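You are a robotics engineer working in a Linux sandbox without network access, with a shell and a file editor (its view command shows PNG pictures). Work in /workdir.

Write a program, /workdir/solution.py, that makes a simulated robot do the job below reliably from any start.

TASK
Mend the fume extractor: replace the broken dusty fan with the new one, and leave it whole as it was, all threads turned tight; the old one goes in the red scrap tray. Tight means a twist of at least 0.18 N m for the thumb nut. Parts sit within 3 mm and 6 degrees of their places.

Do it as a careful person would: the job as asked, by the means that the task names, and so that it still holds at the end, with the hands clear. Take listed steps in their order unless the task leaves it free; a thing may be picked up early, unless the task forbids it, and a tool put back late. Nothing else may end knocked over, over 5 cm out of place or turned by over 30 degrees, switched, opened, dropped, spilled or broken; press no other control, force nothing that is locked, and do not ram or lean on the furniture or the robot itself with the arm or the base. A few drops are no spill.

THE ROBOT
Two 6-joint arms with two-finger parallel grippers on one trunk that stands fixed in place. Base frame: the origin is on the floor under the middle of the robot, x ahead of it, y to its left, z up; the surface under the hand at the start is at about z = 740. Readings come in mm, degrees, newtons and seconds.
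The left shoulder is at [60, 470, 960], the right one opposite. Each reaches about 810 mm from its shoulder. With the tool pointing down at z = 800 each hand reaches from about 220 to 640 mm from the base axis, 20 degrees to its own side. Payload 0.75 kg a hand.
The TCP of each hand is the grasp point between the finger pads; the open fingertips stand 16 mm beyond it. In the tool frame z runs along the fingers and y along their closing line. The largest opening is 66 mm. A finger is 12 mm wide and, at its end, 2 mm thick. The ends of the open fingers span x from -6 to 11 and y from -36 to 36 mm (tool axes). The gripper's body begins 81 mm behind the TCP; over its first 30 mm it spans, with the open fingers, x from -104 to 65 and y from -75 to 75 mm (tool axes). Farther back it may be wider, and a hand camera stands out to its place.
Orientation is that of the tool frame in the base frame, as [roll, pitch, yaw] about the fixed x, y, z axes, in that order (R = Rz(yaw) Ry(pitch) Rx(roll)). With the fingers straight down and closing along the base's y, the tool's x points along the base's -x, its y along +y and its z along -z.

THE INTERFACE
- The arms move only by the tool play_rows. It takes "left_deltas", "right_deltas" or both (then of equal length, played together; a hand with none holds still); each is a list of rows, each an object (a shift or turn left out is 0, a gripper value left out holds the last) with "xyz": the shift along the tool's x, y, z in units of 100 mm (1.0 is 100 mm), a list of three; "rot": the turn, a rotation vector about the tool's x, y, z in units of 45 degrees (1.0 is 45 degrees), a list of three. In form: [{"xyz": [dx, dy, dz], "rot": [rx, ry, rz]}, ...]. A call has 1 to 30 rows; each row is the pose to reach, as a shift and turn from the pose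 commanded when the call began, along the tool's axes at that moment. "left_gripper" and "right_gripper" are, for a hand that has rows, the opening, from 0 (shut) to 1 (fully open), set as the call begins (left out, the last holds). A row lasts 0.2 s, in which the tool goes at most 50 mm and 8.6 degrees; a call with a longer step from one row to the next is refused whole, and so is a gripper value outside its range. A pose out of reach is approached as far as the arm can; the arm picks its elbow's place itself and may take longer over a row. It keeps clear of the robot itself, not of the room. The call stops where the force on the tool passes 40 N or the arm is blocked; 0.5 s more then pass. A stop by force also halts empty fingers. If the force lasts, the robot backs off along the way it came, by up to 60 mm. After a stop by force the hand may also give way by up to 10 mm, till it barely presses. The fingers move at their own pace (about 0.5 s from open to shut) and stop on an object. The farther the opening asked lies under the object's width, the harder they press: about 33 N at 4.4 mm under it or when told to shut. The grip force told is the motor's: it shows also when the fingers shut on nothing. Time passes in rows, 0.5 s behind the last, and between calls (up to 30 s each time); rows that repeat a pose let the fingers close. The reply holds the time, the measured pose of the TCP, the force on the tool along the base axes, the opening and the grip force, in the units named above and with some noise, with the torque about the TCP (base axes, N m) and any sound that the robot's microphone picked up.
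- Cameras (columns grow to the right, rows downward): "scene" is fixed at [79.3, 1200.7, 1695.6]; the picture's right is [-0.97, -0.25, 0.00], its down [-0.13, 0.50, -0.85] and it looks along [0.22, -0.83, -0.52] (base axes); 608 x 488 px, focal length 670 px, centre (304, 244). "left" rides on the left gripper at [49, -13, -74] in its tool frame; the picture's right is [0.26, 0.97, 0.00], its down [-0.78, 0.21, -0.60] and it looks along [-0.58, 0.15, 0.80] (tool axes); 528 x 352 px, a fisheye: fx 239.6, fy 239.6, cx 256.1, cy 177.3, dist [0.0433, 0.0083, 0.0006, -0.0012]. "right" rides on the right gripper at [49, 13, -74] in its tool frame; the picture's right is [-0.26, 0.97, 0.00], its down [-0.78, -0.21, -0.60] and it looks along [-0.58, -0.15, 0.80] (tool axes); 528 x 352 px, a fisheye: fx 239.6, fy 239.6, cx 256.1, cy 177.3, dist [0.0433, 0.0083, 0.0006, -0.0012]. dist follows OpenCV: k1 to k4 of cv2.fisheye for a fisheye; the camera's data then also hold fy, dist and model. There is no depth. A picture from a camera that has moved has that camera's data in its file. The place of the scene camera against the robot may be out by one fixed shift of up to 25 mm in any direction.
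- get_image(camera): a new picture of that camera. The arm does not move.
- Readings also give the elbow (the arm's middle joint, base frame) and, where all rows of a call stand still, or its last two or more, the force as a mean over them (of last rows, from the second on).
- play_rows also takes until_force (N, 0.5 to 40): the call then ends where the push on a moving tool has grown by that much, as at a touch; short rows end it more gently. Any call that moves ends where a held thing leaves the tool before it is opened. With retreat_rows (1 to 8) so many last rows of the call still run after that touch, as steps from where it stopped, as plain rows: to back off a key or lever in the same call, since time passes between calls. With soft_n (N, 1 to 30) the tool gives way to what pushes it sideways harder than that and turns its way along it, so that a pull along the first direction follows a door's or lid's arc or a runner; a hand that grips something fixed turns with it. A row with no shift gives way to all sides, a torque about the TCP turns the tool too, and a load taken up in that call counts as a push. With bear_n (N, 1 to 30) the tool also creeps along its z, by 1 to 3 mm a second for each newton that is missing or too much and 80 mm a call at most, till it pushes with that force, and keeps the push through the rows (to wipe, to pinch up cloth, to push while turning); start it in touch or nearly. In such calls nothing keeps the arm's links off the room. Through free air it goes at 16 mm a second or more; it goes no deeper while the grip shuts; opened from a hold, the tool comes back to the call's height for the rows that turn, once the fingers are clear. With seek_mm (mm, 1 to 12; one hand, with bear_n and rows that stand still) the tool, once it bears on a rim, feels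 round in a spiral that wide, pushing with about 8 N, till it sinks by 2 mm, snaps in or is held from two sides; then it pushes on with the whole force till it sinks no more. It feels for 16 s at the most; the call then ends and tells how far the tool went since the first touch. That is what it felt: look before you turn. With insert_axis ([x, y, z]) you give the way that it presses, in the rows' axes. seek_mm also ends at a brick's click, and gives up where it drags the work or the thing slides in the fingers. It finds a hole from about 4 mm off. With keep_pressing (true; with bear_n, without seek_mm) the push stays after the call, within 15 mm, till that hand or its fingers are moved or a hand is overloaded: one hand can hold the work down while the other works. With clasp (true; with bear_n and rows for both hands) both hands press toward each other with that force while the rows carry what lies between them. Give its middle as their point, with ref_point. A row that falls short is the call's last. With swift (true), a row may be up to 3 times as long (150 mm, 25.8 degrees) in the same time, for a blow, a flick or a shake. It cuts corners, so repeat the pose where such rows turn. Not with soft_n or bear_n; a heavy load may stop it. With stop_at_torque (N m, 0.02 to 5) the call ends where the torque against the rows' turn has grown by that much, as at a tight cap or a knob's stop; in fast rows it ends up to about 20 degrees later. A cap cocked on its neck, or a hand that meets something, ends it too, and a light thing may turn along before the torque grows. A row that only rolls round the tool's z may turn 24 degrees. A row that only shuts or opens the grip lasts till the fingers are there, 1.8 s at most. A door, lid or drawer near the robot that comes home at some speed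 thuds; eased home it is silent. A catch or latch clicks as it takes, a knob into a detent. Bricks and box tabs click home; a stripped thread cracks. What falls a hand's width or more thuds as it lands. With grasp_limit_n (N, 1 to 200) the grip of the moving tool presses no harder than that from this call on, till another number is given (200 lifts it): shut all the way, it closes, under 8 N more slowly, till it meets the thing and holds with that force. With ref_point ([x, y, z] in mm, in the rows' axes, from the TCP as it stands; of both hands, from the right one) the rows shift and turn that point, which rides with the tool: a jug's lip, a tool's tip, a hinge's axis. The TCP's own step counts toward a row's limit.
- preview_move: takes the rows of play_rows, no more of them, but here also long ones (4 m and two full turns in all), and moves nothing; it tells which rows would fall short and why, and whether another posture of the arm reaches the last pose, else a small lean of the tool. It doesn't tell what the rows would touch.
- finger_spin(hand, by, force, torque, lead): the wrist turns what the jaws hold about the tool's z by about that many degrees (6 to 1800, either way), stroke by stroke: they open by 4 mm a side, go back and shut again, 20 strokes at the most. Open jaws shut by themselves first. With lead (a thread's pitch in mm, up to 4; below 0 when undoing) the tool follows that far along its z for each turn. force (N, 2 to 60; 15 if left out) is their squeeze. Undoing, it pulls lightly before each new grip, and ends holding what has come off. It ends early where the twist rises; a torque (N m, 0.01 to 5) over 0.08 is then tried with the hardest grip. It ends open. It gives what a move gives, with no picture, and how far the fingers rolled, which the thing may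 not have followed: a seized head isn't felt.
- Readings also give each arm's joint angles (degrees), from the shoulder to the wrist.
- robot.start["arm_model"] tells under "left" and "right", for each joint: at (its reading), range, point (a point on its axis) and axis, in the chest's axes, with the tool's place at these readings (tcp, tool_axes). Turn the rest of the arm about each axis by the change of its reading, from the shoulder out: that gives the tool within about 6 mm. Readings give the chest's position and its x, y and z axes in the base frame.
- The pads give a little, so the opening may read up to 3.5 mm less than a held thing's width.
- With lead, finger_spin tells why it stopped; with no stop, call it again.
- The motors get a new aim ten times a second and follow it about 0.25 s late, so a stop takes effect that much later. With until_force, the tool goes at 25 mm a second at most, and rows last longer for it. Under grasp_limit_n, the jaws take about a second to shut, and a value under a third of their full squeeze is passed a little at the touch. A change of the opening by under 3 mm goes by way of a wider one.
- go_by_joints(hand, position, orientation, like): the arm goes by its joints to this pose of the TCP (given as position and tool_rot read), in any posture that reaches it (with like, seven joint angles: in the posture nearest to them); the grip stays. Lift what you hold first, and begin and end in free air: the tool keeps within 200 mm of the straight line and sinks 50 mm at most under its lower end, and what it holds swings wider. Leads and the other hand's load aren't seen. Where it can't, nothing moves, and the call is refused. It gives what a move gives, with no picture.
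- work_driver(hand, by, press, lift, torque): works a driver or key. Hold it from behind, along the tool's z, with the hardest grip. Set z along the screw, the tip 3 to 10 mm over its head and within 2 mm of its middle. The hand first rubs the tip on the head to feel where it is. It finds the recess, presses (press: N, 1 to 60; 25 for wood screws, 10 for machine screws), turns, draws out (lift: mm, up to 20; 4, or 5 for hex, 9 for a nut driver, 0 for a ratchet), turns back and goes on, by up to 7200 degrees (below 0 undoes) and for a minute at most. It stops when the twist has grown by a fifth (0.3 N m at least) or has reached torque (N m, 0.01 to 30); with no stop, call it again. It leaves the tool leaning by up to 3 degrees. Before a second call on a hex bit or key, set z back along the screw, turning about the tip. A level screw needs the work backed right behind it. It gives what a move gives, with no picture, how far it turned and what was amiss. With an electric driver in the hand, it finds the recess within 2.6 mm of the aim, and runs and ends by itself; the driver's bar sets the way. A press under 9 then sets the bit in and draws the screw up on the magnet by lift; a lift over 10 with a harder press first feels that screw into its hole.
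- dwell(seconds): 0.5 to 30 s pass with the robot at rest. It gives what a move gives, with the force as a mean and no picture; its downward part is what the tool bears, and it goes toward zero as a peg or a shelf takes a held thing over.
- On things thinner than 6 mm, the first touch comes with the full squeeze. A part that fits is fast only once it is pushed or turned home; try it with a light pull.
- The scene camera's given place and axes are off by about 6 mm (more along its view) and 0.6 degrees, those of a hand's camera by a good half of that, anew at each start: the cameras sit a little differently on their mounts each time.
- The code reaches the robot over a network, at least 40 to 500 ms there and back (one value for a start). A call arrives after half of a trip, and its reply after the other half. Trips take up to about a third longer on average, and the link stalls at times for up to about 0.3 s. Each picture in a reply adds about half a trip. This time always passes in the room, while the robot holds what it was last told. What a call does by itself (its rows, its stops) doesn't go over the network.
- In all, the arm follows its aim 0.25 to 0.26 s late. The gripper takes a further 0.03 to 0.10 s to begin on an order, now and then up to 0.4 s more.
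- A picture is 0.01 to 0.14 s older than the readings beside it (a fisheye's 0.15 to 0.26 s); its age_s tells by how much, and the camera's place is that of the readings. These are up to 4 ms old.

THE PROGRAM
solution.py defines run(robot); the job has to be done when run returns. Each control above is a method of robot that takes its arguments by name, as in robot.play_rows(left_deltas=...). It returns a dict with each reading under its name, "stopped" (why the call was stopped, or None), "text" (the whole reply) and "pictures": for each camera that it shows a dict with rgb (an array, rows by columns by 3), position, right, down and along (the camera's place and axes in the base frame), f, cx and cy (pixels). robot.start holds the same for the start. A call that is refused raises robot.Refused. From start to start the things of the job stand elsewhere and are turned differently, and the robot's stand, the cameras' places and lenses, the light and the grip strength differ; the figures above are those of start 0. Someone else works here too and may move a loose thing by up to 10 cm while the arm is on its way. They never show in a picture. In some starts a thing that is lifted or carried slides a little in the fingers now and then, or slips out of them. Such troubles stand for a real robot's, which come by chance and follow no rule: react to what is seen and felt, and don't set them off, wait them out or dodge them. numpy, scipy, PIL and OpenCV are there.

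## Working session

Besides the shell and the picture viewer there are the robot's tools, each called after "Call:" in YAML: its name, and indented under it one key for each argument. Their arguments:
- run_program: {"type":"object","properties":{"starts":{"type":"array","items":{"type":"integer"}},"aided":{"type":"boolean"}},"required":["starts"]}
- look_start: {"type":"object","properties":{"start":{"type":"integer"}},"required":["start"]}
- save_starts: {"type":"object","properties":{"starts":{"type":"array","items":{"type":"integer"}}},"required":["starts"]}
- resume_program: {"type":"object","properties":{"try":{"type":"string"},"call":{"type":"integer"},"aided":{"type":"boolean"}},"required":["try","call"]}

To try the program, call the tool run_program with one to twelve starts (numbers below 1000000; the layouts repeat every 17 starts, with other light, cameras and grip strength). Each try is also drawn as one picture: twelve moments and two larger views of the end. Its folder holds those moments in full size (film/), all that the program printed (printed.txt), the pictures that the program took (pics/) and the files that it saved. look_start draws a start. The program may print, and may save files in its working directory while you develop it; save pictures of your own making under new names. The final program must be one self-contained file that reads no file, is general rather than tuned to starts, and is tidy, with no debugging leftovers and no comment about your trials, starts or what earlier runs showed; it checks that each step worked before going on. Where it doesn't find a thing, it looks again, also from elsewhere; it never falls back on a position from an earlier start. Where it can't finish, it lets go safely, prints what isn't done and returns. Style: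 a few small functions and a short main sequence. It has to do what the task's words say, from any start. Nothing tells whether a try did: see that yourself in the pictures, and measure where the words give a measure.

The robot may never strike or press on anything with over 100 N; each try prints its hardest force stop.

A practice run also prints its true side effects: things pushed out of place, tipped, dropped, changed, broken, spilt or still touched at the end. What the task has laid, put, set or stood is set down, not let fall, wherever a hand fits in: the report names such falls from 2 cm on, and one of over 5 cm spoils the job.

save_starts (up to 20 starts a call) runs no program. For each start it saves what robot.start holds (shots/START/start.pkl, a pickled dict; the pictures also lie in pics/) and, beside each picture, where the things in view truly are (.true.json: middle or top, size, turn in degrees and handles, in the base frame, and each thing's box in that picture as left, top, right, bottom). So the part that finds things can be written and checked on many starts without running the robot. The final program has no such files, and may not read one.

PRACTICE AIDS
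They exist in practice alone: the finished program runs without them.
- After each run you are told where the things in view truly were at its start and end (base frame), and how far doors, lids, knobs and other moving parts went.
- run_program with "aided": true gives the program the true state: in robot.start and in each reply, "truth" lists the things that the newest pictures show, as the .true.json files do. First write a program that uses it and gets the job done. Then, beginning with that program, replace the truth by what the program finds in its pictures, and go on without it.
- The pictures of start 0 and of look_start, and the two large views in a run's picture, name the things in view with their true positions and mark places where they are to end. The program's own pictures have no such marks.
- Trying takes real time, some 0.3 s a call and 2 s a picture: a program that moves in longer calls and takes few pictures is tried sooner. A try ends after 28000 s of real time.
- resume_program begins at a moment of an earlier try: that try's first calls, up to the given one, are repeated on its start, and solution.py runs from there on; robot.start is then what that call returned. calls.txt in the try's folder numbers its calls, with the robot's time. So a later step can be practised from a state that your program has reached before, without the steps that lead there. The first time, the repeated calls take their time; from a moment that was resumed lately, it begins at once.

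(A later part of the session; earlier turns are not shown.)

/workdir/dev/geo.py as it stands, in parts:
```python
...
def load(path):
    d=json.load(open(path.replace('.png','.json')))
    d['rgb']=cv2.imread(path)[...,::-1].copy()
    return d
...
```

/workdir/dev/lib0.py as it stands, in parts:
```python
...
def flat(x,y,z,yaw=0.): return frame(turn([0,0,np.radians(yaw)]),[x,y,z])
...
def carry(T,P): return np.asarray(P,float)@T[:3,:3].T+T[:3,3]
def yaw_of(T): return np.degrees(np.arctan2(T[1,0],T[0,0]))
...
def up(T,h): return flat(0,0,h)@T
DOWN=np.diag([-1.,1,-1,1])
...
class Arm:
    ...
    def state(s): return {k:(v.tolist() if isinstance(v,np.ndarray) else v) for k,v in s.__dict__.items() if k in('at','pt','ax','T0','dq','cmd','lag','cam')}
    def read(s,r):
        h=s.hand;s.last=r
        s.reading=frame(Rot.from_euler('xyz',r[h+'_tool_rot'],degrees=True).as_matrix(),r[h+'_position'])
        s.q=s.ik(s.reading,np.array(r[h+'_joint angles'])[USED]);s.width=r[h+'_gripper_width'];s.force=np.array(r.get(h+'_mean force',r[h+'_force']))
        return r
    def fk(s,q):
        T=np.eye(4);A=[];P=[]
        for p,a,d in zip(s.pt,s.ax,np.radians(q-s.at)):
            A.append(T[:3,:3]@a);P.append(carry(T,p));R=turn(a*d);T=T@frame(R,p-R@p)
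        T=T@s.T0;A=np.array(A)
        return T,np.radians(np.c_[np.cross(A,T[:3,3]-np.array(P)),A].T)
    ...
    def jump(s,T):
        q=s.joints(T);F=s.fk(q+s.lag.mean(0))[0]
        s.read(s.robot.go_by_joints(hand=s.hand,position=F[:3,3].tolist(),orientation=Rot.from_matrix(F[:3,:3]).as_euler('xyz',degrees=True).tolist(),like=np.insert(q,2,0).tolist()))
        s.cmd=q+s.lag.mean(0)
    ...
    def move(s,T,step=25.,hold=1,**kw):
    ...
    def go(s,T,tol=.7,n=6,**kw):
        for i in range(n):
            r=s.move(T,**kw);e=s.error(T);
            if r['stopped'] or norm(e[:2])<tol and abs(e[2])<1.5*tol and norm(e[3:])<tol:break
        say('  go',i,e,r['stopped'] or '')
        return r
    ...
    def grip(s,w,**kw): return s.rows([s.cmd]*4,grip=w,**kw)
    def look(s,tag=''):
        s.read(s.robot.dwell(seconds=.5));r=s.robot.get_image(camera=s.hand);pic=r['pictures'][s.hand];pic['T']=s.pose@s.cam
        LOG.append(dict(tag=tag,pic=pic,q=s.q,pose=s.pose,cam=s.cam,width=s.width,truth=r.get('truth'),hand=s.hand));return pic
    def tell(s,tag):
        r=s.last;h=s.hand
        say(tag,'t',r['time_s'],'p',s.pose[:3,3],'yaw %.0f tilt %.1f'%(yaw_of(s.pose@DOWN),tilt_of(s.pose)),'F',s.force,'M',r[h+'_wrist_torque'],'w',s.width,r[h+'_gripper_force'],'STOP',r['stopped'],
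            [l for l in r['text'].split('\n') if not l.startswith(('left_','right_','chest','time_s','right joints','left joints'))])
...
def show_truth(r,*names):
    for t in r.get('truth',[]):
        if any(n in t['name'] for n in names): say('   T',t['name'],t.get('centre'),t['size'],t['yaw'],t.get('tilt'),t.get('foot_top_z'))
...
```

```bash
cd /workdir; cat dev/main1.py; cat dev/geo.py; cat show.py; cat tile.py
```

```text
def main(robot):
    H=truth(robot.start,'extractor housing')[0];W=flat(*H['centre'][:2],821,H['yaw'])
    robot.go_by_joints(hand='left',position=[300,420,1050],orientation=[180,0,180])
    a=Arm(robot,'right');W=calibrate(a,W)
    at=lambda p,yaw=0:flat(*p,yaw)@DOWN
    a.grip(40)
    a.go(at(carry(W,[0,0,50])));W=track(a,W)
    a.go(at(carry(W,[0,0,20])),step=8);a.grip(0);a.tell('knob');P=a.pose
    c0=a.cmd.copy()
    for i in range(1,9):
        a.rows([a.ik(up(a.fk(c0)[0],6*i),c0)]*3);a.tell('lift')
    a.look('lifted');show_truth(a.last,'housing','grille')
    a.rows([a.ik(up(a.fk(c0)[0],6*i),c0) for i in range(8,-1,-1)]+[c0]);a.tell('down');a.grip(40)
    a.go(up(P,40));W=track(a,W)
    for sx,spot in((62,(400,-310)),(-62,(440,-310))):
        N=lambda h:flat(*carry(W,[sx,0,h]),yaw_of(a.pose@DOWN))@DOWN
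        a.roll(38-a.q[5]);a.go(N(55),tol=2);W=track(a,W)
        h=19.5
        for i in range(8):
            a.roll(160-a.q[5]*np.sign(a.ax[5]@a.T0[:3,2]))
            if i%3==0:W=track(a,W)
            a.go(N(h),step=8,n=3)
            a.grip(0);a.roll(-320 if i<7 else -120);h=min(h+320/360,25.5)
            if i<7:a.grip(40)
        P=a.pose;a.move(up(P,25),step=4);a.tell('nut off');a.look('nut held');show_truth(a.last,'nut','housing')
        a.go(at([*spot,870]),tol=3);a.look('nut held');a.go(at([*spot,763]),tol=2);a.move(at([*spot,755]),step=3);a.tell('nut set');a.grip(40);a.tell('open')
        a.go(at([*spot,800]),tol=3);a.look('nut on mat');show_truth(a.last,'nut');a.go(at([*spot,890]),tol=3)
    gy=yaw_of(W)+90
    a.go(at(carry(W,[0,0,55]),gy));W=track(a,W)
    a.go(at(carry(W,[0,0,20]),gy),step=8);a.grip(0);a.tell('knob');a.look('knob');P=a.pose
    a.move(up(P,35),step=4);a.tell('grille off');a.look('grille held');show_truth(a.last,'grille','housing')
    a.go(at([480,-430,880],gy),tol=3);a.go(at([480,-430,768],gy),tol=2);a.move(at([480,-430,759],gy),step=3);a.tell('set');a.grip(66)
    a.go(at([480,-430,810],gy),tol=3);a.look('grille on mat');show_truth(a.last,'grille');a.go(at([480,-430,890],gy),tol=3)
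    for x,y,z,yaw in((0,0,80,0),(0,30,50,0),(0,0,50,0),(0,0,50,90),(20,0,50,-90),(0,-50,60,0)):
        a.go(at(carry(W,[x,y,z]),gy+yaw),tol=2);a.look('filter')
    show_truth(a.last,'filter','fan','housing')
    say(a.state(),W.tolist())
import numpy as np, cv2, json, pickle
from scipy.spatial.transform import Rotation as Rot
def load(path):
    d=json.load(open(path.replace('.png','.json')))
    d['rgb']=cv2.imread(path)[...,::-1].copy()
    return d
def T_of(R,p):
    T=np.eye(4);T[:3,:3]=R;T[:3,3]=p;return T
def camT(pic):
    R=np.array([pic['right'],pic['down'],pic['along']],float).T
    u,_,v=np.linalg.svd(R)
    return T_of(u@v,pic['position'])
def flat(x,y,z,yaw): return T_of(Rot.from_euler('z',yaw,degrees=True).as_matrix(),[x,y,z])
def ap(T,P): return np.asarray(P,float)@T[:3,:3].T+T[:3,3]
def proj(pic,P):
    P=np.asarray(P,float)
    if 'dist' in pic:
        r=np.hypot(P[...,0],P[...,1])+1e-9; t=np.arctan2(r,P[...,2]);k=pic['dist'];t2=t*t
        s=t*(1+t2*(k[0]+t2*(k[1]+t2*(k[2]+t2*k[3]))))/r
    else: s=1/P[...,2]
    return np.stack([pic['cx']+pic['f']*s*P[...,0],pic['cy']+pic.get('fy',pic['f'])*s*P[...,1]],-1)
def rays(pic,uv):
    uv=np.asarray(uv,float)
    x=(uv[...,0]-pic['cx'])/pic['f'];y=(uv[...,1]-pic['cy'])/pic.get('fy',pic['f'])
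    if 'dist' in pic:
        rd=np.hypot(x,y)+1e-9;t=rd.copy();k=pic['dist']
        for _ in range(8):
            t2=t*t;t=rd/(1+t2*(k[0]+t2*(k[1]+t2*(k[2]+t2*k[3]))))
        return np.stack([x/rd*np.sin(t),y/rd*np.sin(t),np.cos(t)],-1)
    d=np.stack([x,y,np.ones_like(x)],-1);return d/np.linalg.norm(d,axis=-1,keepdims=True)
def rect(pic,Tco,z,half,res):
    g=np.arange(-half,half+1e-6,res);X,Y=np.meshgrid(g,-g)
    uv=proj(pic,ap(Tco,np.stack([X,Y,np.full_like(X,z)],-1))).astype(np.float32)
    return cv2.remap(pic['rgb'],uv[...,0],uv[...,1],cv2.INTER_CUBIC)
def expT(v): return T_of(Rot.from_rotvec(v[3:]).as_matrix(),v[:3])
def pnp(pic,P,uv,T0):
    from scipy.optimize import least_squares
    s=least_squares(lambda v:(proj(pic,ap(T0@expT(v),P))-uv).ravel(),np.zeros(6))
    return T0@expT(s.x),np.abs(s.fun).max()
def grid(im,half,res,step=10):
    im=im.copy()
    for v in range(-int(half//step)*step,int(half)+1,step):
        c=int(round((v+half)/res))
        ov=im.copy();cv2.line(ov,(c,0),(c,im.shape[0]),(255,0,255),1);cv2.line(ov,(0,c),(im.shape[1],c),(255,0,255),1)
        im=cv2.addWeighted(im,.7,ov,.3,0)
        cv2.putText(im,str(v),(c+1,10),0,.35,(255,255,0),1);cv2.putText(im,str(-v),(0,c-1),0,.35,(255,255,0),1)
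    return im

from scipy.ndimage import map_coordinates
def seg(a,b,pol,step=4.,trim=1.5):
    a,b=np.array(a,float),np.array(b,float);L=np.linalg.norm(b-a);d=(b-a)/L
    n=max(1,int(round((L-2*trim)/step)));t=trim+(np.arange(n)+.5)/n*(L-2*trim)
    return np.c_[a+t[:,None]*d,np.tile([d[1],-d[0],0],(n,1)),np.tile(d,(n,1)),np.full(n,pol)]
def box(x,y,z,w,h,pol,step=4.,trim=1.5):
    c=[(x-w/2,y-h/2,z),(x+w/2,y-h/2,z),(x+w/2,y+h/2,z),(x-w/2,y+h/2,z)]
    return np.vstack([seg(c[i],c[(i+1)%4],pol,step,trim) for i in range(4)])
def ring(x,y,z,r,pol,n=24):
    a=np.arange(n)*2*np.pi/n;c,s=np.cos(a),np.sin(a);o=0*a
    return np.c_[x+r*c,y+r*s,z+o,c,s,o,-s,c,o,o+pol]
GR=np.vstack([box(x,y,0,4,32,1) for x in np.arange(-45,46,9) for y in(-32,32)]+[box(0,0,0,142,122,0)])
def gray(pic): return pic['rgb'].astype(np.float32).mean(2)
def finger_mask(pic):
    g=cv2.GaussianBlur(gray(pic),(0,0),1)
    m=(g<55).astype(np.uint8)
    m=cv2.morphologyEx(m,cv2.MORPH_OPEN,np.ones((9,9),np.uint8))
    return cv2.dilate(m,np.ones((11,11),np.uint8))>0
def edges(pic,img,T,M,L,mask):
    P=ap(T,M[:,:3]);uv=proj(pic,P)
    t=proj(pic,P+.1*M[:,6:9]@T[:3,:3].T)-uv;o=proj(pic,P+.1*M[:,3:6]@T[:3,:3].T)-uv
    n=np.c_[t[:,1],-t[:,0]];n/=np.linalg.norm(n,axis=1,keepdims=True);n*=np.sign((n*o).sum(1))[:,None]
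    s=np.arange(-L-1,L+1.01,.5)
    q=uv[:,None]+s[None,:,None]*n[:,None]
    prof=map_coordinates(img,[q[...,1],q[...,0]],order=1,mode='nearest')
    g=prof[:,2:]-prof[:,:-2];s=s[1:-1]
    g=np.where(M[:,9:10]==0,np.abs(g),g*M[:,9:10])
    k=np.argmax(g[:,1:-1]*np.exp(-.5*(s[1:-1]/(1.2*L))**2),1)+1;i=np.arange(len(k))
    a,b,c=g[i,k-1],g[i,k],g[i,k+1]
    off=s[k]+.5*np.clip(.5*(a-c)/np.minimum(a-2*b+c,-1e-6),-1,1)
    h,w=img.shape
    ok=(uv[:,0]>3)&(uv[:,0]<w-4)&(uv[:,1]>3)&(uv[:,1]<h-4)
    ok&=~mask[np.clip(uv[:,1],0,h-1).astype(int),np.clip(uv[:,0],0,w-1).astype(int)]
    good=ok&(b>4)&(b>=a)&(b>=c)
    return uv+off[:,None]*n,n,good,ok
def fit(pic,T,M,Ls=(4,3,2,2),mask=None,img=None,bias=True):
    if img is None: img=cv2.GaussianBlur(gray(pic),(0,0),.7)
    if mask is None: mask=finger_mask(pic)
    for L in Ls:
        e,n,g,ok=edges(pic,img,T,M,L,mask)
        if g.sum()<20:return T,0,9,0
        b=0
        for it in range(4):
            f=lambda v:((proj(pic,ap(T@expT(v),M[g,:3]))-e[g])*n[g]).sum(1)
            r=f(np.zeros(6))+b*M[g,9];J=np.array([(f(v*1e-4)+b*M[g,9]-r)/1e-4 for v in np.eye(6)]+[M[g,9]]).T
            w=1/(1+(r/(.15*L))**2)
            d=-np.linalg.solve(J.T@(J*w[:,None])+np.diag([1e-3]*3+[10]*3+[1 if bias else 1e9]),J.T@(w*r))
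            T=T@expT(d[:6]);b+=d[6]
    return T,(np.abs(r)<.7).sum()/ok.sum(),np.median(np.abs(r)),b
def draw(pic,T,M,sc=2,im=None,col=(255,0,0)):
    if im is None: im=cv2.resize(pic['rgb'],None,fx=sc,fy=sc,interpolation=cv2.INTER_CUBIC)
    for u,v in (proj(pic,ap(T,M[:,:3]))+.5)*sc-.5: cv2.circle(im,(int(round(u)),int(round(v))),1,col,-1)
    return im
def toolT(r,h='right'): return T_of(Rot.from_euler('xyz',r[h+'_tool_rot'],degrees=True).as_matrix(),r[h+'_position'])
def gtemplate(res):
    g=np.arange(-60,60.1,res);X,Y=np.meshgrid(g,-g)
    t=~((np.abs(X)<48)&(np.abs((X+4.5)%9-4.5)<2)&(np.abs(np.abs(Y)-32)<16))&(np.hypot(X,Y)>12)
    return t.astype(np.float32)
def coarse(pic,T):
    im=rect(pic,T,0,90,1).astype(np.float32).mean(2)
    s=cv2.matchTemplate(im,gtemplate(1),cv2.TM_CCOEFF_NORMED)
    out=[]
    for k in range(6):
        y,x=np.unravel_index(s.argmax(),s.shape);out.append(T@flat(x-30,30-y,0,0));s[max(0,y-5):y+6,max(0,x-5):x+6]=-1
    return out

USED=[0,1,3,4,5,6]
class Kin:
    def __init__(s,start,hand):
        m=start['arm_model'][hand];c=np.array(start['chest position'])
        s.at=np.array(m['at'])[USED];s.pt=np.array(m['point'])[USED]+c;s.ax=np.array(m['axis'])[USED]
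        s.ax/=np.linalg.norm(s.ax,axis=1,keepdims=True)
        s.T0=T_of(Rot.from_matrix(np.array(m['tool_axes']).T).as_matrix(),np.array(m['tcp'])+c)
    def fk(s,q):
        T=np.eye(4);A=[];P=[]
        for p,a,d in zip(s.pt,s.ax,np.radians(q-s.at)):
            A.append(T[:3,:3]@a);P.append(ap(T,p));R=cv2.Rodrigues(a*d)[0];T=T@T_of(R,p-R@p)
        T=T@s.T0;A=np.array(A)
        return T,np.radians(np.c_[np.cross(A,T[:3,3]-np.array(P)),A].T)
    def ik(s,T,q):
        q=np.array(q,float)
        for _ in range(30):
            F,J=s.fk(q);e=np.r_[T[:3,3]-F[:3,3],Rot.from_matrix(T[:3,:3]@F[:3,:3].T).as_rotvec()]
            d=np.linalg.solve(J,e);q+=d*min(1,20/(np.abs(d).max()+1e-9))
            if np.abs(d).max()<1e-4:break
        return q
import json,glob,pickle,numpy as np
for s in range(17):
    d=pickle.load(open(f'shots/{s}/start.pkl','rb'))
    th={}
    for c in ['scene','left','right']:
        for t in json.load(open(f'shots/{s}/pics/000_{c}.true.json'))['things']:
            th[(t['name'],tuple(t.get('centre',t.get('top'))))]=t
    print('---',s,d['left_position'],d['right_position'],d['pictures']['scene']['position'],d['pictures']['scene']['f'], d['chest position'], d['pictures']['left']['f'])
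    for k,t in th.items():
        print('   ',k[0],k[1],t['size'],t['yaw'],t.get('foot_top_z'))
import sys,cv2,numpy as np,os
# tile.py out ncol scale files...
out,nc,sc=sys.argv[1],int(sys.argv[2]),float(sys.argv[3])
ims=[]
for f in sys.argv[4:]:
    im=cv2.imread(f); im=cv2.resize(im,None,fx=sc,fy=sc,interpolation=cv2.INTER_CUBIC if sc>1 else cv2.INTER_AREA)
    cv2.putText(im,'/'.join(f.split('/')[-3::2]) if 'runs' in f else os.path.basename(f),(3,14),0,0.45,(0,255,255),1)
    ims.append(im)
h=max(i.shape[0] for i in ims);w=max(i.shape[1] for i in ims)
nr=-(-len(ims)//nc)
M=np.zeros((nr*h,nc*w,3),np.uint8)
for k,i in enumerate(ims): M[k//nc*h:k//nc*h+i.shape[0],k%nc*w:k%nc*w+i.shape[1]]=i
cv2.imwrite(out,M)
```

```bash
cd /workdir; ls runs/007_start0; tail -20 runs/007_start0/calls.txt; cat runs/007_start0/log.txt | tail -40; ls runs/007_start0/pics | tail -20
```

```text
calls.txt
film
film.png
log.pkl
log.txt
pics
printed.txt
solution.py
208 305.8 s play_rows
209 306.8 s play_rows
210 307.8 s play_rows
211 308.8 s dwell
212 308.9 s get_image
213 310.5 s play_rows
214 313.5 s play_rows
215 314.5 s dwell
216 314.6 s get_image
217 315.8 s play_rows
218 316.9 s dwell
219 317.0 s get_image
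220 318.2 s play_rows
221 319.1 s play_rows
222 320.2 s dwell
223 320.3 s get_image
224 324.1 s play_rows
225 325.1 s dwell
226 325.2 s get_image
227 329.4 s play_rows
  track track 0.68 [ 452.55 -166.26  820.68] -80.5 0.5
  go 1 [-0.28 -0.   -0.22 -0.09  0.22 -0.25] 
  go 2 [-0.34  0.88 -1.1   0.15  0.07  0.08] 
  go 2 [ 0.   -0.61  0.26 -0.06 -0.04 -0.07] 
  track track 0.73 [ 452.27 -165.65  820.68] -80.6 0.5
  go 2 [ 0.41 -0.28 -0.27 -0.07 -0.24  0.11] 
  go 2 [ 0.33  0.39  1.22  0.18 -0.02 -0.  ] 
  go 2 [-0.51  0.2   0.8   0.05 -0.08  0.11] 
  track track 0.71 [ 450.91 -165.16  820.33] -80.8 0.6
  go 1 [-0.29 -0.45 -1.    0.03  0.16  0.09] 
  go 2 [ 0.07  0.01 -0.34 -0.15 -0.1   0.13] 
nut off t 269.8 p [ 438.96 -104.89  872.29] yaw 7 tilt 0.3 F [-0.6  0.3 -3.3] M [0.08, -0.12, 0.03] w 23.7 33.3 STOP None []
   T extractor housing [450.0, -168.0, 789.0] [142.0, 122.0, 98.0] -80.0 0 [740.0, 838.0]
   T thumb nut [438.0, -107.0, 862.0] [26.0, 25.0, 15.0] 117.0 1 [854.0, 870.0]
   T thumb nut [402.0, -311.0, 747.0] [26.0, 25.0, 15.0] 118.0 0 [740.0, 755.0]
  go 0 [-1.52  0.14  4.27  0.08 -0.55  0.11] 
  go 0 [ 1.68 -0.83  1.   -0.1  -0.18 -0.1 ] 
nut set t 278.0 p [ 441.02 -309.17  757.95] yaw 0 tilt 0.3 F [-2.4 -2.4  9.9] M [0.06, -0.09, -0.05] w 23.7 32.7 STOP None []
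open t 279.6 p [ 440.12 -309.55  755.55] yaw 0 tilt 0.1 F [ 0.31 -0.58  5.69] M [0.08, 0.05, -0.01] w 39.6 0.1 STOP None []
  go 0 [ 0.05  0.59 -0.08  0.16  0.    0.37] 
   T thumb nut [441.0, -311.0, 747.0] [26.0, 25.0, 15.0] 110.0 0 [740.0, 755.0]
   T thumb nut [402.0, -311.0, 747.0] [26.0, 25.0, 15.0] 118.0 0 [740.0, 755.0]
  go 0 [-0.97 -0.69  1.35 -0.01 -0.31  0.21] 
  go 0 [-0.07  0.02  0.02  0.1  -0.03 -0.06] 
  track track 0.78 [ 451.21 -166.13  820.78] -80.2 0.1
  go 2 [ 0.28 -0.11 -0.18  0.06  0.19 -0.18] 
knob t 291.9 p [ 452.1  -166.03  841.37] yaw 9 tilt 0.1 F [-0.74 -0.37 -0.18] M [0.03, -0.09, 0.01] w 22.9 33.2 STOP None []
grille off t 295.6 p [ 451.7  -166.52  871.37] yaw 9 tilt 0.5 F [ 0.5 -0.5 -4.4] M [0.07, -0.09, 0.04] w 22.9 33.0 STOP None []
   T extractor housing [450.0, -168.0, 789.0] [142.0, 122.0, 98.0] -80.0 0 [740.0, 838.0]
   T extractor grille [450.0, -169.0, 860.0] [142.0, 122.0, 21.0] -80.0 0 [849.0, 871.0]
  go 0 [ 0.33 -2.89  0.79  0.04 -0.12  0.06] 
  go 0 [ 0.61 -0.71 -1.19 -0.04  0.11 -0.04] 
set t 302.9 p [ 481.23 -430.39  762.71] yaw 9 tilt 0.2 F [-0.9 -1.8 17.2] M [0.04, 0.26, -0.05] w 22.9 33.2 STOP None []
  go 2 [-0.92  0.84 -2.14 -0.07  0.2   0.18] 
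   T extractor grille [480.0, -431.0, 750.0] [142.0, 122.0, 21.0] -80.0 0 [740.0, 761.0]
  go 0 [-2.09 -1.72  1.09  0.07  0.09  0.17] 
  go 0 [-0.72 -0.16 -1.22  0.04  0.22 -0.09] 
  go 0 [-0.6  -0.36 -1.71  0.11  0.02 -0.04] 
  go 1 [ 1.02  1.23  0.66  0.1  -0.13 -0.1 ] 
  go 0 [ 0.38 -0.46  1.43  0.01 -0.16  0.22] 
217_right.json
217_right.png
224_right.json
224_right.png
228_right.json
228_right.png
235_right.json
235_right.png
238_right.json
238_right.png
248_right.json
248_right.png
252_right.json
252_right.png
255_right.json
255_right.png
259_right.json
259_right.png
263_right.json
263_right.png
```

View /workdir/start0/pics/000_scene.png

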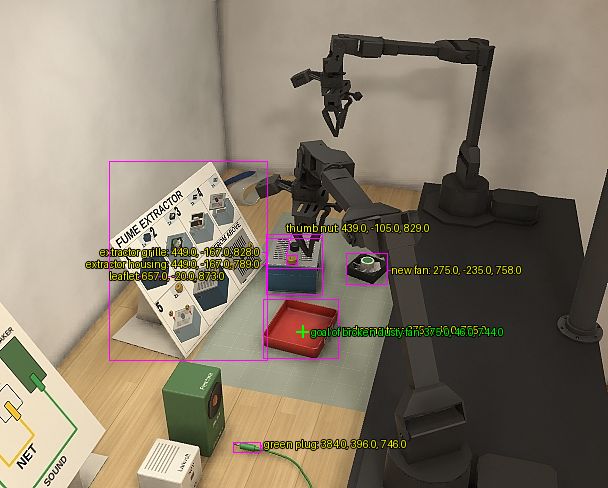

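```bash
cd /workdir; python3 tile.py /tmp/a.png 2 1.5 runs/007_start0/pics/{252,255,259,263}_right.png; python3 show.py | grep -v -E "plug|speaker|goggle|cable|leaflet|grille" | head -120
```

```text
--- 0 [350.6, 47.6, 986.3] [389.4, -346.9, 1084.2] [  79.3 1200.7 1695.6] 670.4 [0.1, -0.0, 959.9] 239.6
    extractor housing (449.0, -167.0, 789.0) [142.0, 122.0, 98.0] -81.0 [740.0, 838.0]
    new fan (275.0, -235.0, 758.0) [80.0, 80.0, 37.0] 161.0 [740.0, 777.0]
    carbon filter (449.0, -167.0, 805.0) [104.0, 104.0, 24.0] -81.0 [793.0, 816.0]
    thumb nut (439.0, -105.0, 829.0) [26.0, 25.0, 15.0] -81.0 [822.0, 837.0]
    thumb nut (458.0, -228.0, 829.0) [26.0, 25.0, 15.0] -81.0 [822.0, 837.0]
    scrap (375.0, 46.0, 744.0) [144.0, 124.0] -95.0 None
    red scrap tray (375.0, 46.0, 755.0) [150.0, 130.0, 30.0] -95.0 [740.0, 770.0]
--- 1 [348.0, 63.2, 985.9] [402.1, -334.1, 1063.1] [  80.9  363.3 1639.5] 670.4 [0.1, -0.0, 960.1] 239.6
    extractor housing (323.0, -176.0, 789.0) [142.0, 122.0, 98.0] -64.0 [740.0, 838.0]
    new fan (471.0, -381.0, 758.0) [80.0, 80.0, 37.0] 13.0 [740.0, 777.0]
    carbon filter (323.0, -176.0, 805.0) [104.0, 104.0, 24.0] -64.0 [793.0, 816.0]
    thumb nut (296.0, -120.0, 829.0) [26.0, 25.0, 15.0] -64.0 [822.0, 837.0]
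    thumb nut (350.0, -232.0, 829.0) [26.0, 25.0, 15.0] -64.0 [822.0, 837.0]
    scrap (408.0, 173.0, 744.0) [144.0, 124.0] -68.0 None
    red scrap tray (408.0, 173.0, 755.0) [150.0, 130.0, 30.0] -68.0 [740.0, 770.0]
--- 2 [352.6, 32.6, 986.2] [347.4, -344.5, 1046.9] [ 357.6  290.8 1505.9] 557.9 [-0.2, 0.2, 959.9] 239.6
    extractor housing (565.0, -243.0, 789.0) [142.0, 122.0, 98.0] -95.0 [740.0, 838.0]
    new fan (380.0, -409.0, 758.0) [80.0, 80.0, 37.0] 162.0 [740.0, 777.0]
    carbon filter (565.0, -243.0, 805.0) [104.0, 104.0, 24.0] -95.0 [793.0, 816.0]
    thumb nut (570.0, -181.0, 829.0) [26.0, 25.0, 15.0] -95.0 [822.0, 837.0]
    thumb nut (560.0, -304.0, 829.0) [26.0, 25.0, 15.0] -95.0 [822.0, 837.0]
    scrap (482.0, -3.0, 744.0) [144.0, 124.0] -84.0 None
    red scrap tray (482.0, -3.0, 755.0) [150.0, 130.0, 30.0] -84.0 [740.0, 770.0]
--- 3 [319.7, 153.6, 1062.3] [312.8, -165.4, 1097.5] [ 147.4  714.7 1421.3] 670.4 [0.1, -0.1, 960.3] 239.6
    extractor housing (294.0, -76.0, 789.0) [142.0, 122.0, 98.0] -36.0 [740.0, 838.0]
    new fan (495.0, -62.0, 758.0) [80.0, 80.0, 37.0] 90.0 [740.0, 777.0]
    carbon filter (294.0, -76.0, 805.0) [104.0, 104.0, 24.0] -36.0 [793.0, 816.0]
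    thumb nut (244.0, -39.0, 829.0) [26.0, 25.0, 15.0] -36.0 [822.0, 837.0]
    thumb nut (344.0, -113.0, 829.0) [26.0, 25.0, 15.0] -36.0 [822.0, 837.0]
    scrap (489.0, 250.0, 744.0) [144.0, 124.0] -70.0 None
    red scrap tray (489.0, 250.0, 755.0) [150.0, 130.0, 30.0] -70.0 [740.0, 770.0]
--- 4 [336.9, 109.8, 987.2] [309.2, -173.1, 1063.7] [-414.8  561.4 2119.7] 670.4 [-0.1, -0.0, 959.9] 239.6
    extractor housing (354.0, -84.0, 789.0) [142.0, 122.0, 98.0] -167.0 [740.0, 838.0]
    new fan (431.0, -341.0, 758.0) [80.0, 80.0, 37.0] -123.0 [740.0, 777.0]
    carbon filter (354.0, -84.0, 805.0) [104.0, 104.0, 24.0] -167.0 [793.0, 816.0]
    thumb nut (415.0, -70.0, 829.0) [26.0, 25.0, 15.0] -167.0 [822.0, 837.0]
    thumb nut (294.0, -98.0, 829.0) [26.0, 25.0, 15.0] -167.0 [822.0, 837.0]
    scrap (329.0, 158.0, 744.0) [144.0, 124.0] -93.0 None
    red scrap tray (329.0, 158.0, 755.0) [150.0, 130.0, 30.0] -93.0 [740.0, 770.0]
--- 5 [286.1, 44.9, 1065.2] [290.5, -202.5, 1113.6] [ 188.2 -607.8 1477.7] 617.1 [-0.0, 0.1, 959.9] 239.6
    extractor housing (439.0, -120.0, 789.0) [142.0, 122.0, 98.0] -66.0 [740.0, 838.0]
    new fan (413.0, -284.0, 758.0) [80.0, 80.0, 37.0] -67.0 [740.0, 777.0]
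    carbon filter (439.0, -120.0, 805.0) [104.0, 104.0, 24.0] -66.0 [793.0, 816.0]
    thumb nut (414.0, -63.0, 829.0) [26.0, 25.0, 15.0] -66.0 [822.0, 837.0]
    thumb nut (465.0, -176.0, 829.0) [26.0, 25.0, 15.0] -66.0 [822.0, 837.0]
    scrap (384.0, 115.0, 744.0) [144.0, 124.0] -106.0 None
    red scrap tray (384.0, 115.0, 755.0) [150.0, 130.0, 30.0] -106.0 [740.0, 770.0]
--- 6 [288.4, -24.5, 985.8] [369.0, -444.2, 1090.7] [  68.2 -133.2 1716.1] 618.4 [0.1, -0.1, 960.0] 239.6
    extractor housing (297.0, -221.0, 789.0) [142.0, 122.0, 98.0] -96.0 [740.0, 838.0]
    new fan (259.0, -406.0, 758.0) [80.0, 80.0, 37.0] -165.0 [740.0, 777.0]
    carbon filter (297.0, -221.0, 805.0) [104.0, 104.0, 24.0] -96.0 [793.0, 816.0]
    thumb nut (303.0, -159.0, 829.0) [26.0, 25.0, 15.0] -96.0 [822.0, 837.0]
    thumb nut (291.0, -282.0, 829.0) [26.0, 25.0, 15.0] -96.0 [822.0, 837.0]
    scrap (326.0, 75.0, 744.0) [144.0, 124.0] -71.0 None
    red scrap tray (326.0, 75.0, 755.0) [150.0, 130.0, 30.0] -71.0 [740.0, 770.0]
--- 7 [351.6, 42.2, 1020.0] [353.3, -223.6, 1048.0] [ 128.2   67.2 1658. ] 470.7 [-0.1, 0.2, 960.1] 239.6
    extractor housing (457.0, -153.0, 789.0) [142.0, 122.0, 98.0] -95.0 [740.0, 838.0]
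    new fan (367.0, -418.0, 758.0) [80.0, 80.0, 37.0] 4.0 [740.0, 777.0]
    carbon filter (457.0, -153.0, 805.0) [104.0, 104.0, 24.0] -95.0 [793.0, 816.0]
    thumb nut (462.0, -91.0, 829.0) [26.0, 25.0, 15.0] -95.0 [822.0, 837.0]
    thumb nut (451.0, -214.0, 829.0) [26.0, 25.0, 15.0] -95.0 [822.0, 837.0]
    scrap (320.0, 37.0, 744.0) [144.0, 124.0] -58.0 None
    red scrap tray (320.0, 37.0, 755.0) [150.0, 130.0, 30.0] -58.0 [740.0, 770.0]
--- 8 [288.3, -26.4, 985.1] [316.9, -438.4, 1076.5] [-189.3  432.  1758.1] 670.4 [0.0, 0.1, 960.0] 239.6
    extractor housing (324.0, -239.0, 789.0) [142.0, 122.0, 98.0] -69.0 [740.0, 838.0]
    new fan (477.0, -376.0, 758.0) [80.0, 80.0, 37.0] -55.0 [740.0, 777.0]
    carbon filter (324.0, -239.0, 805.0) [104.0, 104.0, 24.0] -69.0 [793.0, 816.0]
    thumb nut (302.0, -182.0, 829.0) [26.0, 25.0, 15.0] -69.0 [822.0, 837.0]
    thumb nut (347.0, -297.0, 829.0) [26.0, 25.0, 15.0] -69.0 [822.0, 837.0]
    scrap (303.0, -35.0, 744.0) [144.0, 124.0] -91.0 None
    red scrap tray (303.0, -35.0, 755.0) [150.0, 130.0, 30.0] -91.0 [740.0, 770.0]
--- 9 [272.9, 99.3, 1064.5] [364.8, -204.5, 1030.2] [ 152.4  539.8 1425.9] 586.3 [0.0, -0.0, 960.1] 239.6
    extractor housing (391.0, -60.0, 789.0) [142.0, 122.0, 98.0] -75.0 [740.0, 838.0]
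    new fan (522.0, -307.0, 758.0) [80.0, 80.0, 37.0] -161.0 [740.0, 777.0]
    carbon filter (391.0, -60.0, 805.0) [104.0, 104.0, 24.0] -75.0 [793.0, 816.0]
    thumb nut (375.0, 0.0, 829.0) [26.0, 25.0, 15.0] -75.0 [822.0, 837.0]
    thumb nut (407.0, -119.0, 829.0) [26.0, 25.0, 15.0] -75.0 [822.0, 837.0]
    scrap (395.0, 143.0, 744.0) [144.0, 124.0] -66.0 None
    red scrap tray (395.0, 143.0, 755.0) [150.0, 130.0, 30.0] -66.0 [740.0, 770.0]
--- 10 [343.0, 88.7, 987.4] [312.2, -167.4, 1078.7] [ -30.9  265.5 1477.3] 600.9 [0.1, 0.0, 960.0] 239.6
    extractor housing (448.0, -128.0, 789.0) [142.0, 122.0, 98.0] -130.0 [740.0, 838.0]
    new fan (478.0, -426.0, 758.0) [80.0, 80.0, 37.0] -59.0 [740.0, 777.0]
    carbon filter (448.0, -128.0, 805.0) [104.0, 104.0, 24.0] -130.0 [793.0, 816.0]
    thumb nut (487.0, -81.0, 829.0) [26.0, 25.0, 15.0] -130.0 [822.0, 837.0]
    thumb nut (408.0, -176.0, 829.0) [26.0, 25.0, 15.0] -130.0 [822.0, 837.0]
    scrap (441.0, 95.0, 744.0) [144.0, 124.0] -111.0 None
    red scrap tray (441.0, 95.0, 755.0) [150.0, 130.0, 30.0] -111.0 [740.0, 770.0]
--- 11 [289.3, 26.2, 1065.3] [425.2, -395.5, 1023.0] [ 233.9  456.2 1418.9] 549.4 [-0.1, 0.1, 959.9] 239.6
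    extractor housing (396.0, -158.0, 789.0) [142.0, 122.0, 98.0] -117.0 [740.0, 838.0]
    new fan (320.0, -370.0, 758.0) [80.0, 80.0, 37.0] -52.0 [740.0, 777.0]
    carbon filter (396.0, -158.0, 805.0) [104.0, 104.0, 24.0] -117.0 [793.0, 816.0]
    thumb nut (424.0, -103.0, 829.0) [26.0, 25.0, 15.0] -117.0 [822.0, 837.0]
    thumb nut (368.0, -213.0, 829.0) [26.0, 25.0, 15.0] -117.0 [822.0, 837.0]
    scrap (412.0, 91.0, 744.0) [144.0, 124.0] -95.0 None
    red scrap tray (412.0, 91.0, 755.0) [150.0, 130.0, 30.0] -95.0 [740.0, 770.0]
--- 12 [280.3, 75.4, 1047.0] [427.6, -320.9, 1037.7] [-145.3  401.1 1161.2] 670.4 [0.0, 0.0, 960.0] 239.6
    extractor housing (404.0, -114.0, 789.0) [142.0, 122.0, 98.0] -81.0 [740.0, 838.0]
    new fan (461.0, -306.0, 758.0) [80.0, 80.0, 37.0] 113.0 [740.0, 777.0]
    carbon filter (404.0, -114.0, 805.0) [104.0, 104.0, 24.0] -81.0 [793.0, 816.0]
    thumb nut (394.0, -52.0, 829.0) [26.0, 25.0, 15.0] -81.0 [822.0, 837.0]
    thumb nut (414.0, -175.0, 829.0) [26.0, 25.0, 15.0] -81.0 [822.0, 837.0]
    scrap (406.0, 99.0, 744.0) [144.0, 124.0] -96.0 None
    red scrap tray (406.0, 99.0, 755.0) [150.0, 130.0, 30.0] -96.0 [740.0, 770.0]
--- 13 [343.7, 85.2, 1019.8] [320.8, -268.8, 1094.7] [-197.7  822.2 2036. ] 670.4 [-0.0, -0.0, 960.0] 239.6
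    extractor housing (365.0, -137.0, 789.0) [142.0, 122.0, 98.0] -68.0 [740.0, 838.0]
    new fan (488.0, -400.0, 758.0) [80.0, 80.0, 37.0] -41.0 [740.0, 777.0]
    carbon filter (365.0, -137.0, 805.0) [104.0, 104.0, 24.0] -68.0 [793.0, 816.0]
    thumb nut (341.0, -79.0, 829.0) [26.0, 25.0, 15.0] -68.0 [822.0, 837.0]
    thumb nut (388.0, -194.0, 829.0) [26.0, 25.0, 15.0] -68.0 [822.0, 837.0]
    scrap (456.0, 78.0, 744.0) [144.0, 124.0] -120.0 None
    red scrap tray (456.0, 78.0, 755.0) [150.0, 130.0, 30.0] -120.0 [740.0, 770.0]
--- 14 [340.0, 98.3, 1038.1] [322.1, -147.5, 1056.5] [ 140.7 -569.6 1469.8] 549.3 [-0.1, 0.3, 960.0] 239.6
    extractor housing (500.0, -86.0, 789.0) [142.0, 122.0, 98.0] -92.0 [740.0, 838.0]
    new fan (397.0, -340.0, 758.0) [80.0, 80.0, 37.0] 73.0 [740.0, 777.0]
    carbon filter (500.0, -86.0, 805.0) [104.0, 104.0, 24.0] -92.0 [793.0, 816.0]
    thumb nut (502.0, -24.0, 829.0) [26.0, 25.0, 15.0] -92.0 [822.0, 837.0]
    thumb nut (498.0, -148.0, 829.0) [26.0, 25.0, 15.0] -92.0 [822.0, 837.0]
    scrap (493.0, 142.0, 744.0) [144.0, 124.0] -91.0 None
    red scrap tray (493.0, 142.0, 755.0) [150.0, 130.0, 30.0] -91.0 [740.0, 770.0]
```

View /tmp/a.png

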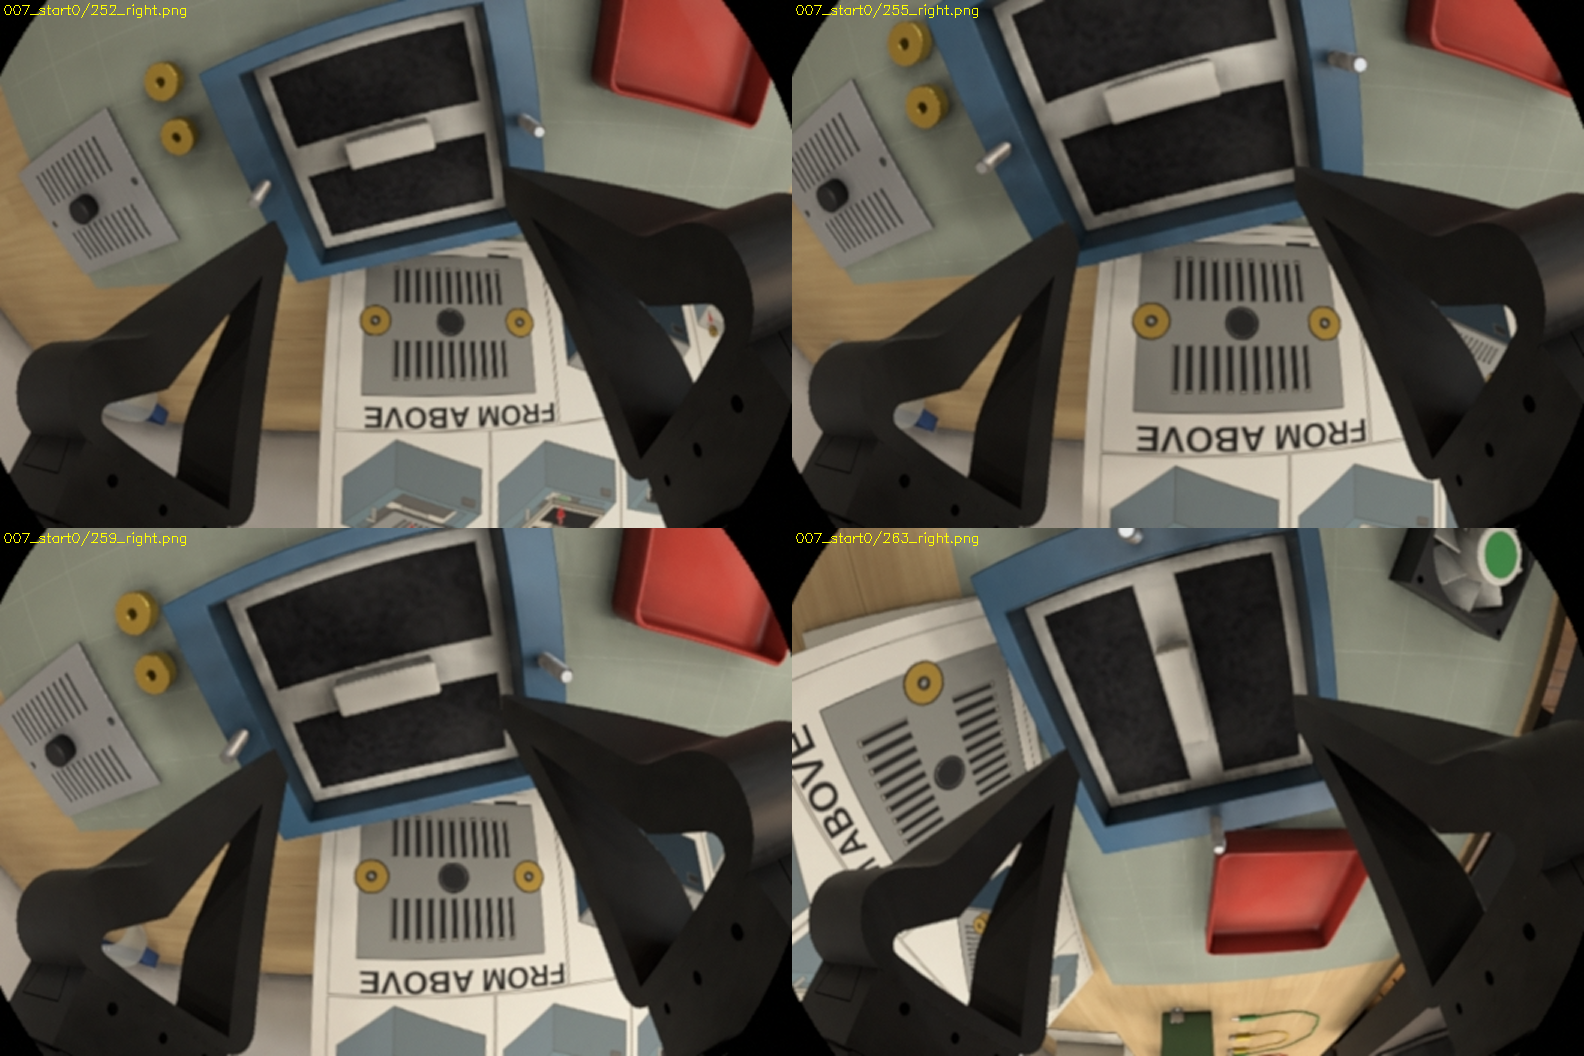

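```bash
cd /workdir; head -8 runs/007_start0/log.txt; cat > dev/mkstate.py <<'E'
import pickle,sys,numpy as np
exec(open('/workdir/dev/lib0.py').read())
class R: start=pickle.load(open('/workdir/shots/0/start.pkl','rb'))
a=Arm(R,'right');L=pickle.load(open('/workdir/runs/007_start0/log.pkl','rb'));a.cam=L[-1]['cam']
z=least_squares(lambda d:np.concatenate([(a.fk(l['q']+d)[0]-l['pose'])[:3].ravel() for l in L[6:]]),np.zeros(6));a.dq=z.x;print(z.x,z.cost)
pickle.dump({k:np.array(v) for k,v in a.state().items()},open('/workdir/dev/state0.pkl','wb'))
E
python3 dev/mkstate.py
cat > dev/main3.py <<'E'
def main(robot):
    import os
    print(os.getcwd(),os.path.exists('/workdir/dev/state0.pkl'))
    st=STATE
    a=Arm(robot,'right',{k:np.array(v) for k,v in st.items()})
    at=lambda p,yaw=0:flat(*p,yaw)@DOWN
    W=flat(451.2,-166.1,820.8,-80.2);gy=yaw_of(W)
    a.jump(at(carry(W,[0,0,50]),gy));a.grip(30);a.look('filter')
    a.go(at(carry(W,[0,0,20]),gy));a.go(at(carry(W,[0,0,0]),gy),step=8);a.tell('at tab');a.look('at tab');a.grip(0);a.tell('tab');a.look('tab');P=a.pose
    for i in range(1,5):
        a.move(up(P,8*i),step=4);a.tell('lift')
    a.move(up(P,60),step=8);a.look('filter held');show_truth(a.last,'filter','housing','fan')
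    a.go(at([360,-420,890],gy),tol=3);a.look('filter held');a.go(at([360,-420,775],gy),tol=2);a.move(at([360,-420,765],gy),step=3);a.tell('set');a.grip(40)
    a.go(at([360,-420,820],gy),tol=3);a.look('filter on mat');show_truth(a.last,'filter');a.go(at([360,-420,890],gy),tol=3);a.grip(66)
    for x,y,z,yaw in((0,0,80,0),(0,0,30,0),(-20,0,30,0),(0,0,30,90),(0,-20,40,90),(0,0,80,90)):
        a.jump(at(carry(W,[x,y,z]),gy+yaw));a.look('old fan')
    show_truth(a.last,'filter','fan','housing')
    for x,y,z,yaw in((275,-235,900,0),(275,-235,830,0),(275,-235,800,-19)):
        a.jump(at([x,y,z],yaw));a.look('new fan')
    show_truth(a.last,'filter','fan','housing')
E
cd dev; (cat lib0.py; python3 -c "
import pickle;s=pickle.load(open('state0.pkl','rb'));print('STATE=',{k:v.tolist() for k,v in s.items()})"; cat main3.py) > ../solution.py
```

```text
right mount [-0.01  1.25  0.75] 0.8809523809523809
cal 0.8373493975903614 [  -1.65   -0.22    0.43    4.15   -0.46   -0.06  450.57 -164.35  820.2   -83.8 ] 0.10658561246402154
cal 0.6875 [  -1.64   -0.06   -0.03    4.14    0.03   -1.92  450.55 -164.18  821.16  -81.88] 0.32887796380643103
cal 0.7514792899408284 [  -1.69   -0.15    0.02    4.24    0.11   -2.18  449.99 -164.31  821.61  -81.73] 1.5074082511371563
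cal 0.823943661971831 [  -1.68   -0.     -0.02    4.23    0.1    -2.22  450.01 -164.27  820.64  -81.69] 3.6299815722422792
  go 2 [-0.11  0.18 -0.13 -0.2   0.09 -0.13] 
  track track 0.7 [ 450.03 -164.32  820.84] -81.7 0.1
  go 2 [ 0.55 -0.13  0.84  0.11 -0.01 -0.12] 
[-1.68 -0.   -0.02  4.23  0.1  -2.22] 8.011029625649765e-22
```

Call:
resume_program:
  try: "007_start0"
  call: 227
  aided: true

```text
start 0: the program crashed; ended at 358 s after 26 calls; force stops 0; side effects: fx filter is still touched; picture: runs/008_start0/film.png
truly, at the start (base frame, mm): extractor housing middle [449.0, -167.0, 789.0], turned -81.0 degrees; new fan middle [275.0, -235.0, 758.0], turned 161.0 degrees; carbon filter middle [449.0, -167.0, 805.0], turned -81.0 degrees; extractor grille middle [449.0, -167.0, 828.0], turned -81.0 degrees; thumb nut middle [439.0, -105.0, 829.0], turned -81.0 degrees; thumb nut middle [458.0, -228.0, 829.0], turned -81.0 degrees; scrap top [375.0, 46.0, 744.0], turned -95.0 degrees; red scrap tray middle [375.0, 46.0, 755.0], turned -95.0 degrees; leaflet middle [657.0, -20.0, 873.0], turned -97.0 degrees; green plug middle [384.0, 396.0, 746.0], turned -90.0 degrees
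truly, at the end (base frame, mm): extractor housing middle [453.0, -167.0, 789.0], turned -80.0 degrees; new fan middle [275.0, -235.0, 758.0], turned 161.0 degrees; carbon filter middle [449.0, -161.0, 839.0], turned -78.0 degrees; extractor grille middle [480.0, -431.0, 750.0], turned -80.0 degrees; thumb nut middle [441.0, -311.0, 747.0], turned 110.0 degrees; thumb nut middle [402.0, -311.0, 747.0], turned 118.0 degrees; scrap top [375.0, 46.0, 744.0], turned -95.0 degrees; red scrap tray middle [375.0, 46.0, 755.0], turned -95.0 degrees; leaflet middle [657.0, -20.0, 873.0], turned -97.0 degrees; green plug middle [384.0, 396.0, 746.0], turned -90.0 degrees; yellow plug middle [384.0, 510.0, 746.0], turned -90.0 degrees
/workdir/runs/008_start0 True
Traceback (most recent call last):
  File "solution.py", line 198, in run
    try: main(robot)
         ~~~~^^^^^^^
  File "solution.py", line 216, in main
    a.move(up(P,60),step=8);a.look('filter held');show_truth(a.last,'filter','housing','fan')
    ~~~~~~^^^^^^^^^^^^^^^^^
  File "solution.py", line 148, in move
    r=s.rows(Q+[Q[-1]]*hold,**kw)
  File "solution.py", line 138, in rows
    r=s.read(s.robot.play_rows(**kw));s.cmd=Q[-1]
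             ~~~~~~~~~~~~~~~~~^^^^^^
Refused: row 1 steps farther than a row can; nothing moved
```

```bash
cd /workdir; cat runs/008_start0/log.txt; ls runs/008_start0/pics;  python3 tile.py /tmp/a.png 2 1.3 runs/008_start0/pics/*_right.png
```

```text
  go 5 [-0.38 -0.07 -1.27 -1.5  -1.09  0.04] 
  go 5 [ 1.74  1.93 -0.42 -0.87 -1.78  0.35] 
at tab t 348.1 p [ 452.94 -164.17  820.38] yaw -80 tilt 2.0 F [-1.3 -1.9 -2.7] M [-0.23, -0.33, 0.22] w 30.0 0.0 STOP None []
tab t 350.9 p [ 452.11 -163.61  821.98] yaw -80 tilt 1.9 F [-1.46 -1.8  -0.74] M [-0.27, -0.24, 0.2] w 11.8 33.1 STOP None []
lift t 353.2 p [ 452.02 -163.4   825.97] yaw -80 tilt 1.8 F [ 0.9 -2.7 -4. ] M [-0.17, -0.28, 0.25] w 11.8 32.8 STOP None []
lift t 354.8 p [ 452.04 -163.41  836.24] yaw -80 tilt 1.9 F [ 1.3 -3.4 -4.4] M [-0.24, -0.32, 0.13] w 11.8 33.3 STOP None []
lift t 356.2 p [ 451.34 -163.28  844.01] yaw -80 tilt 1.9 F [ 1.1 -3.8 -4.9] M [-0.32, -0.23, -0.08] w 11.8 33.1 STOP None []
lift t 357.5 p [ 447.82 -157.51  854.81] yaw -78 tilt 2.0 F [-0.3 -2.8 -3.5] M [-0.2, -0.37, 0.13] w 11.8 33.0 STOP None []
269_right.json
269_right.png
284_right.json
284_right.png
287_right.json
287_right.png
```

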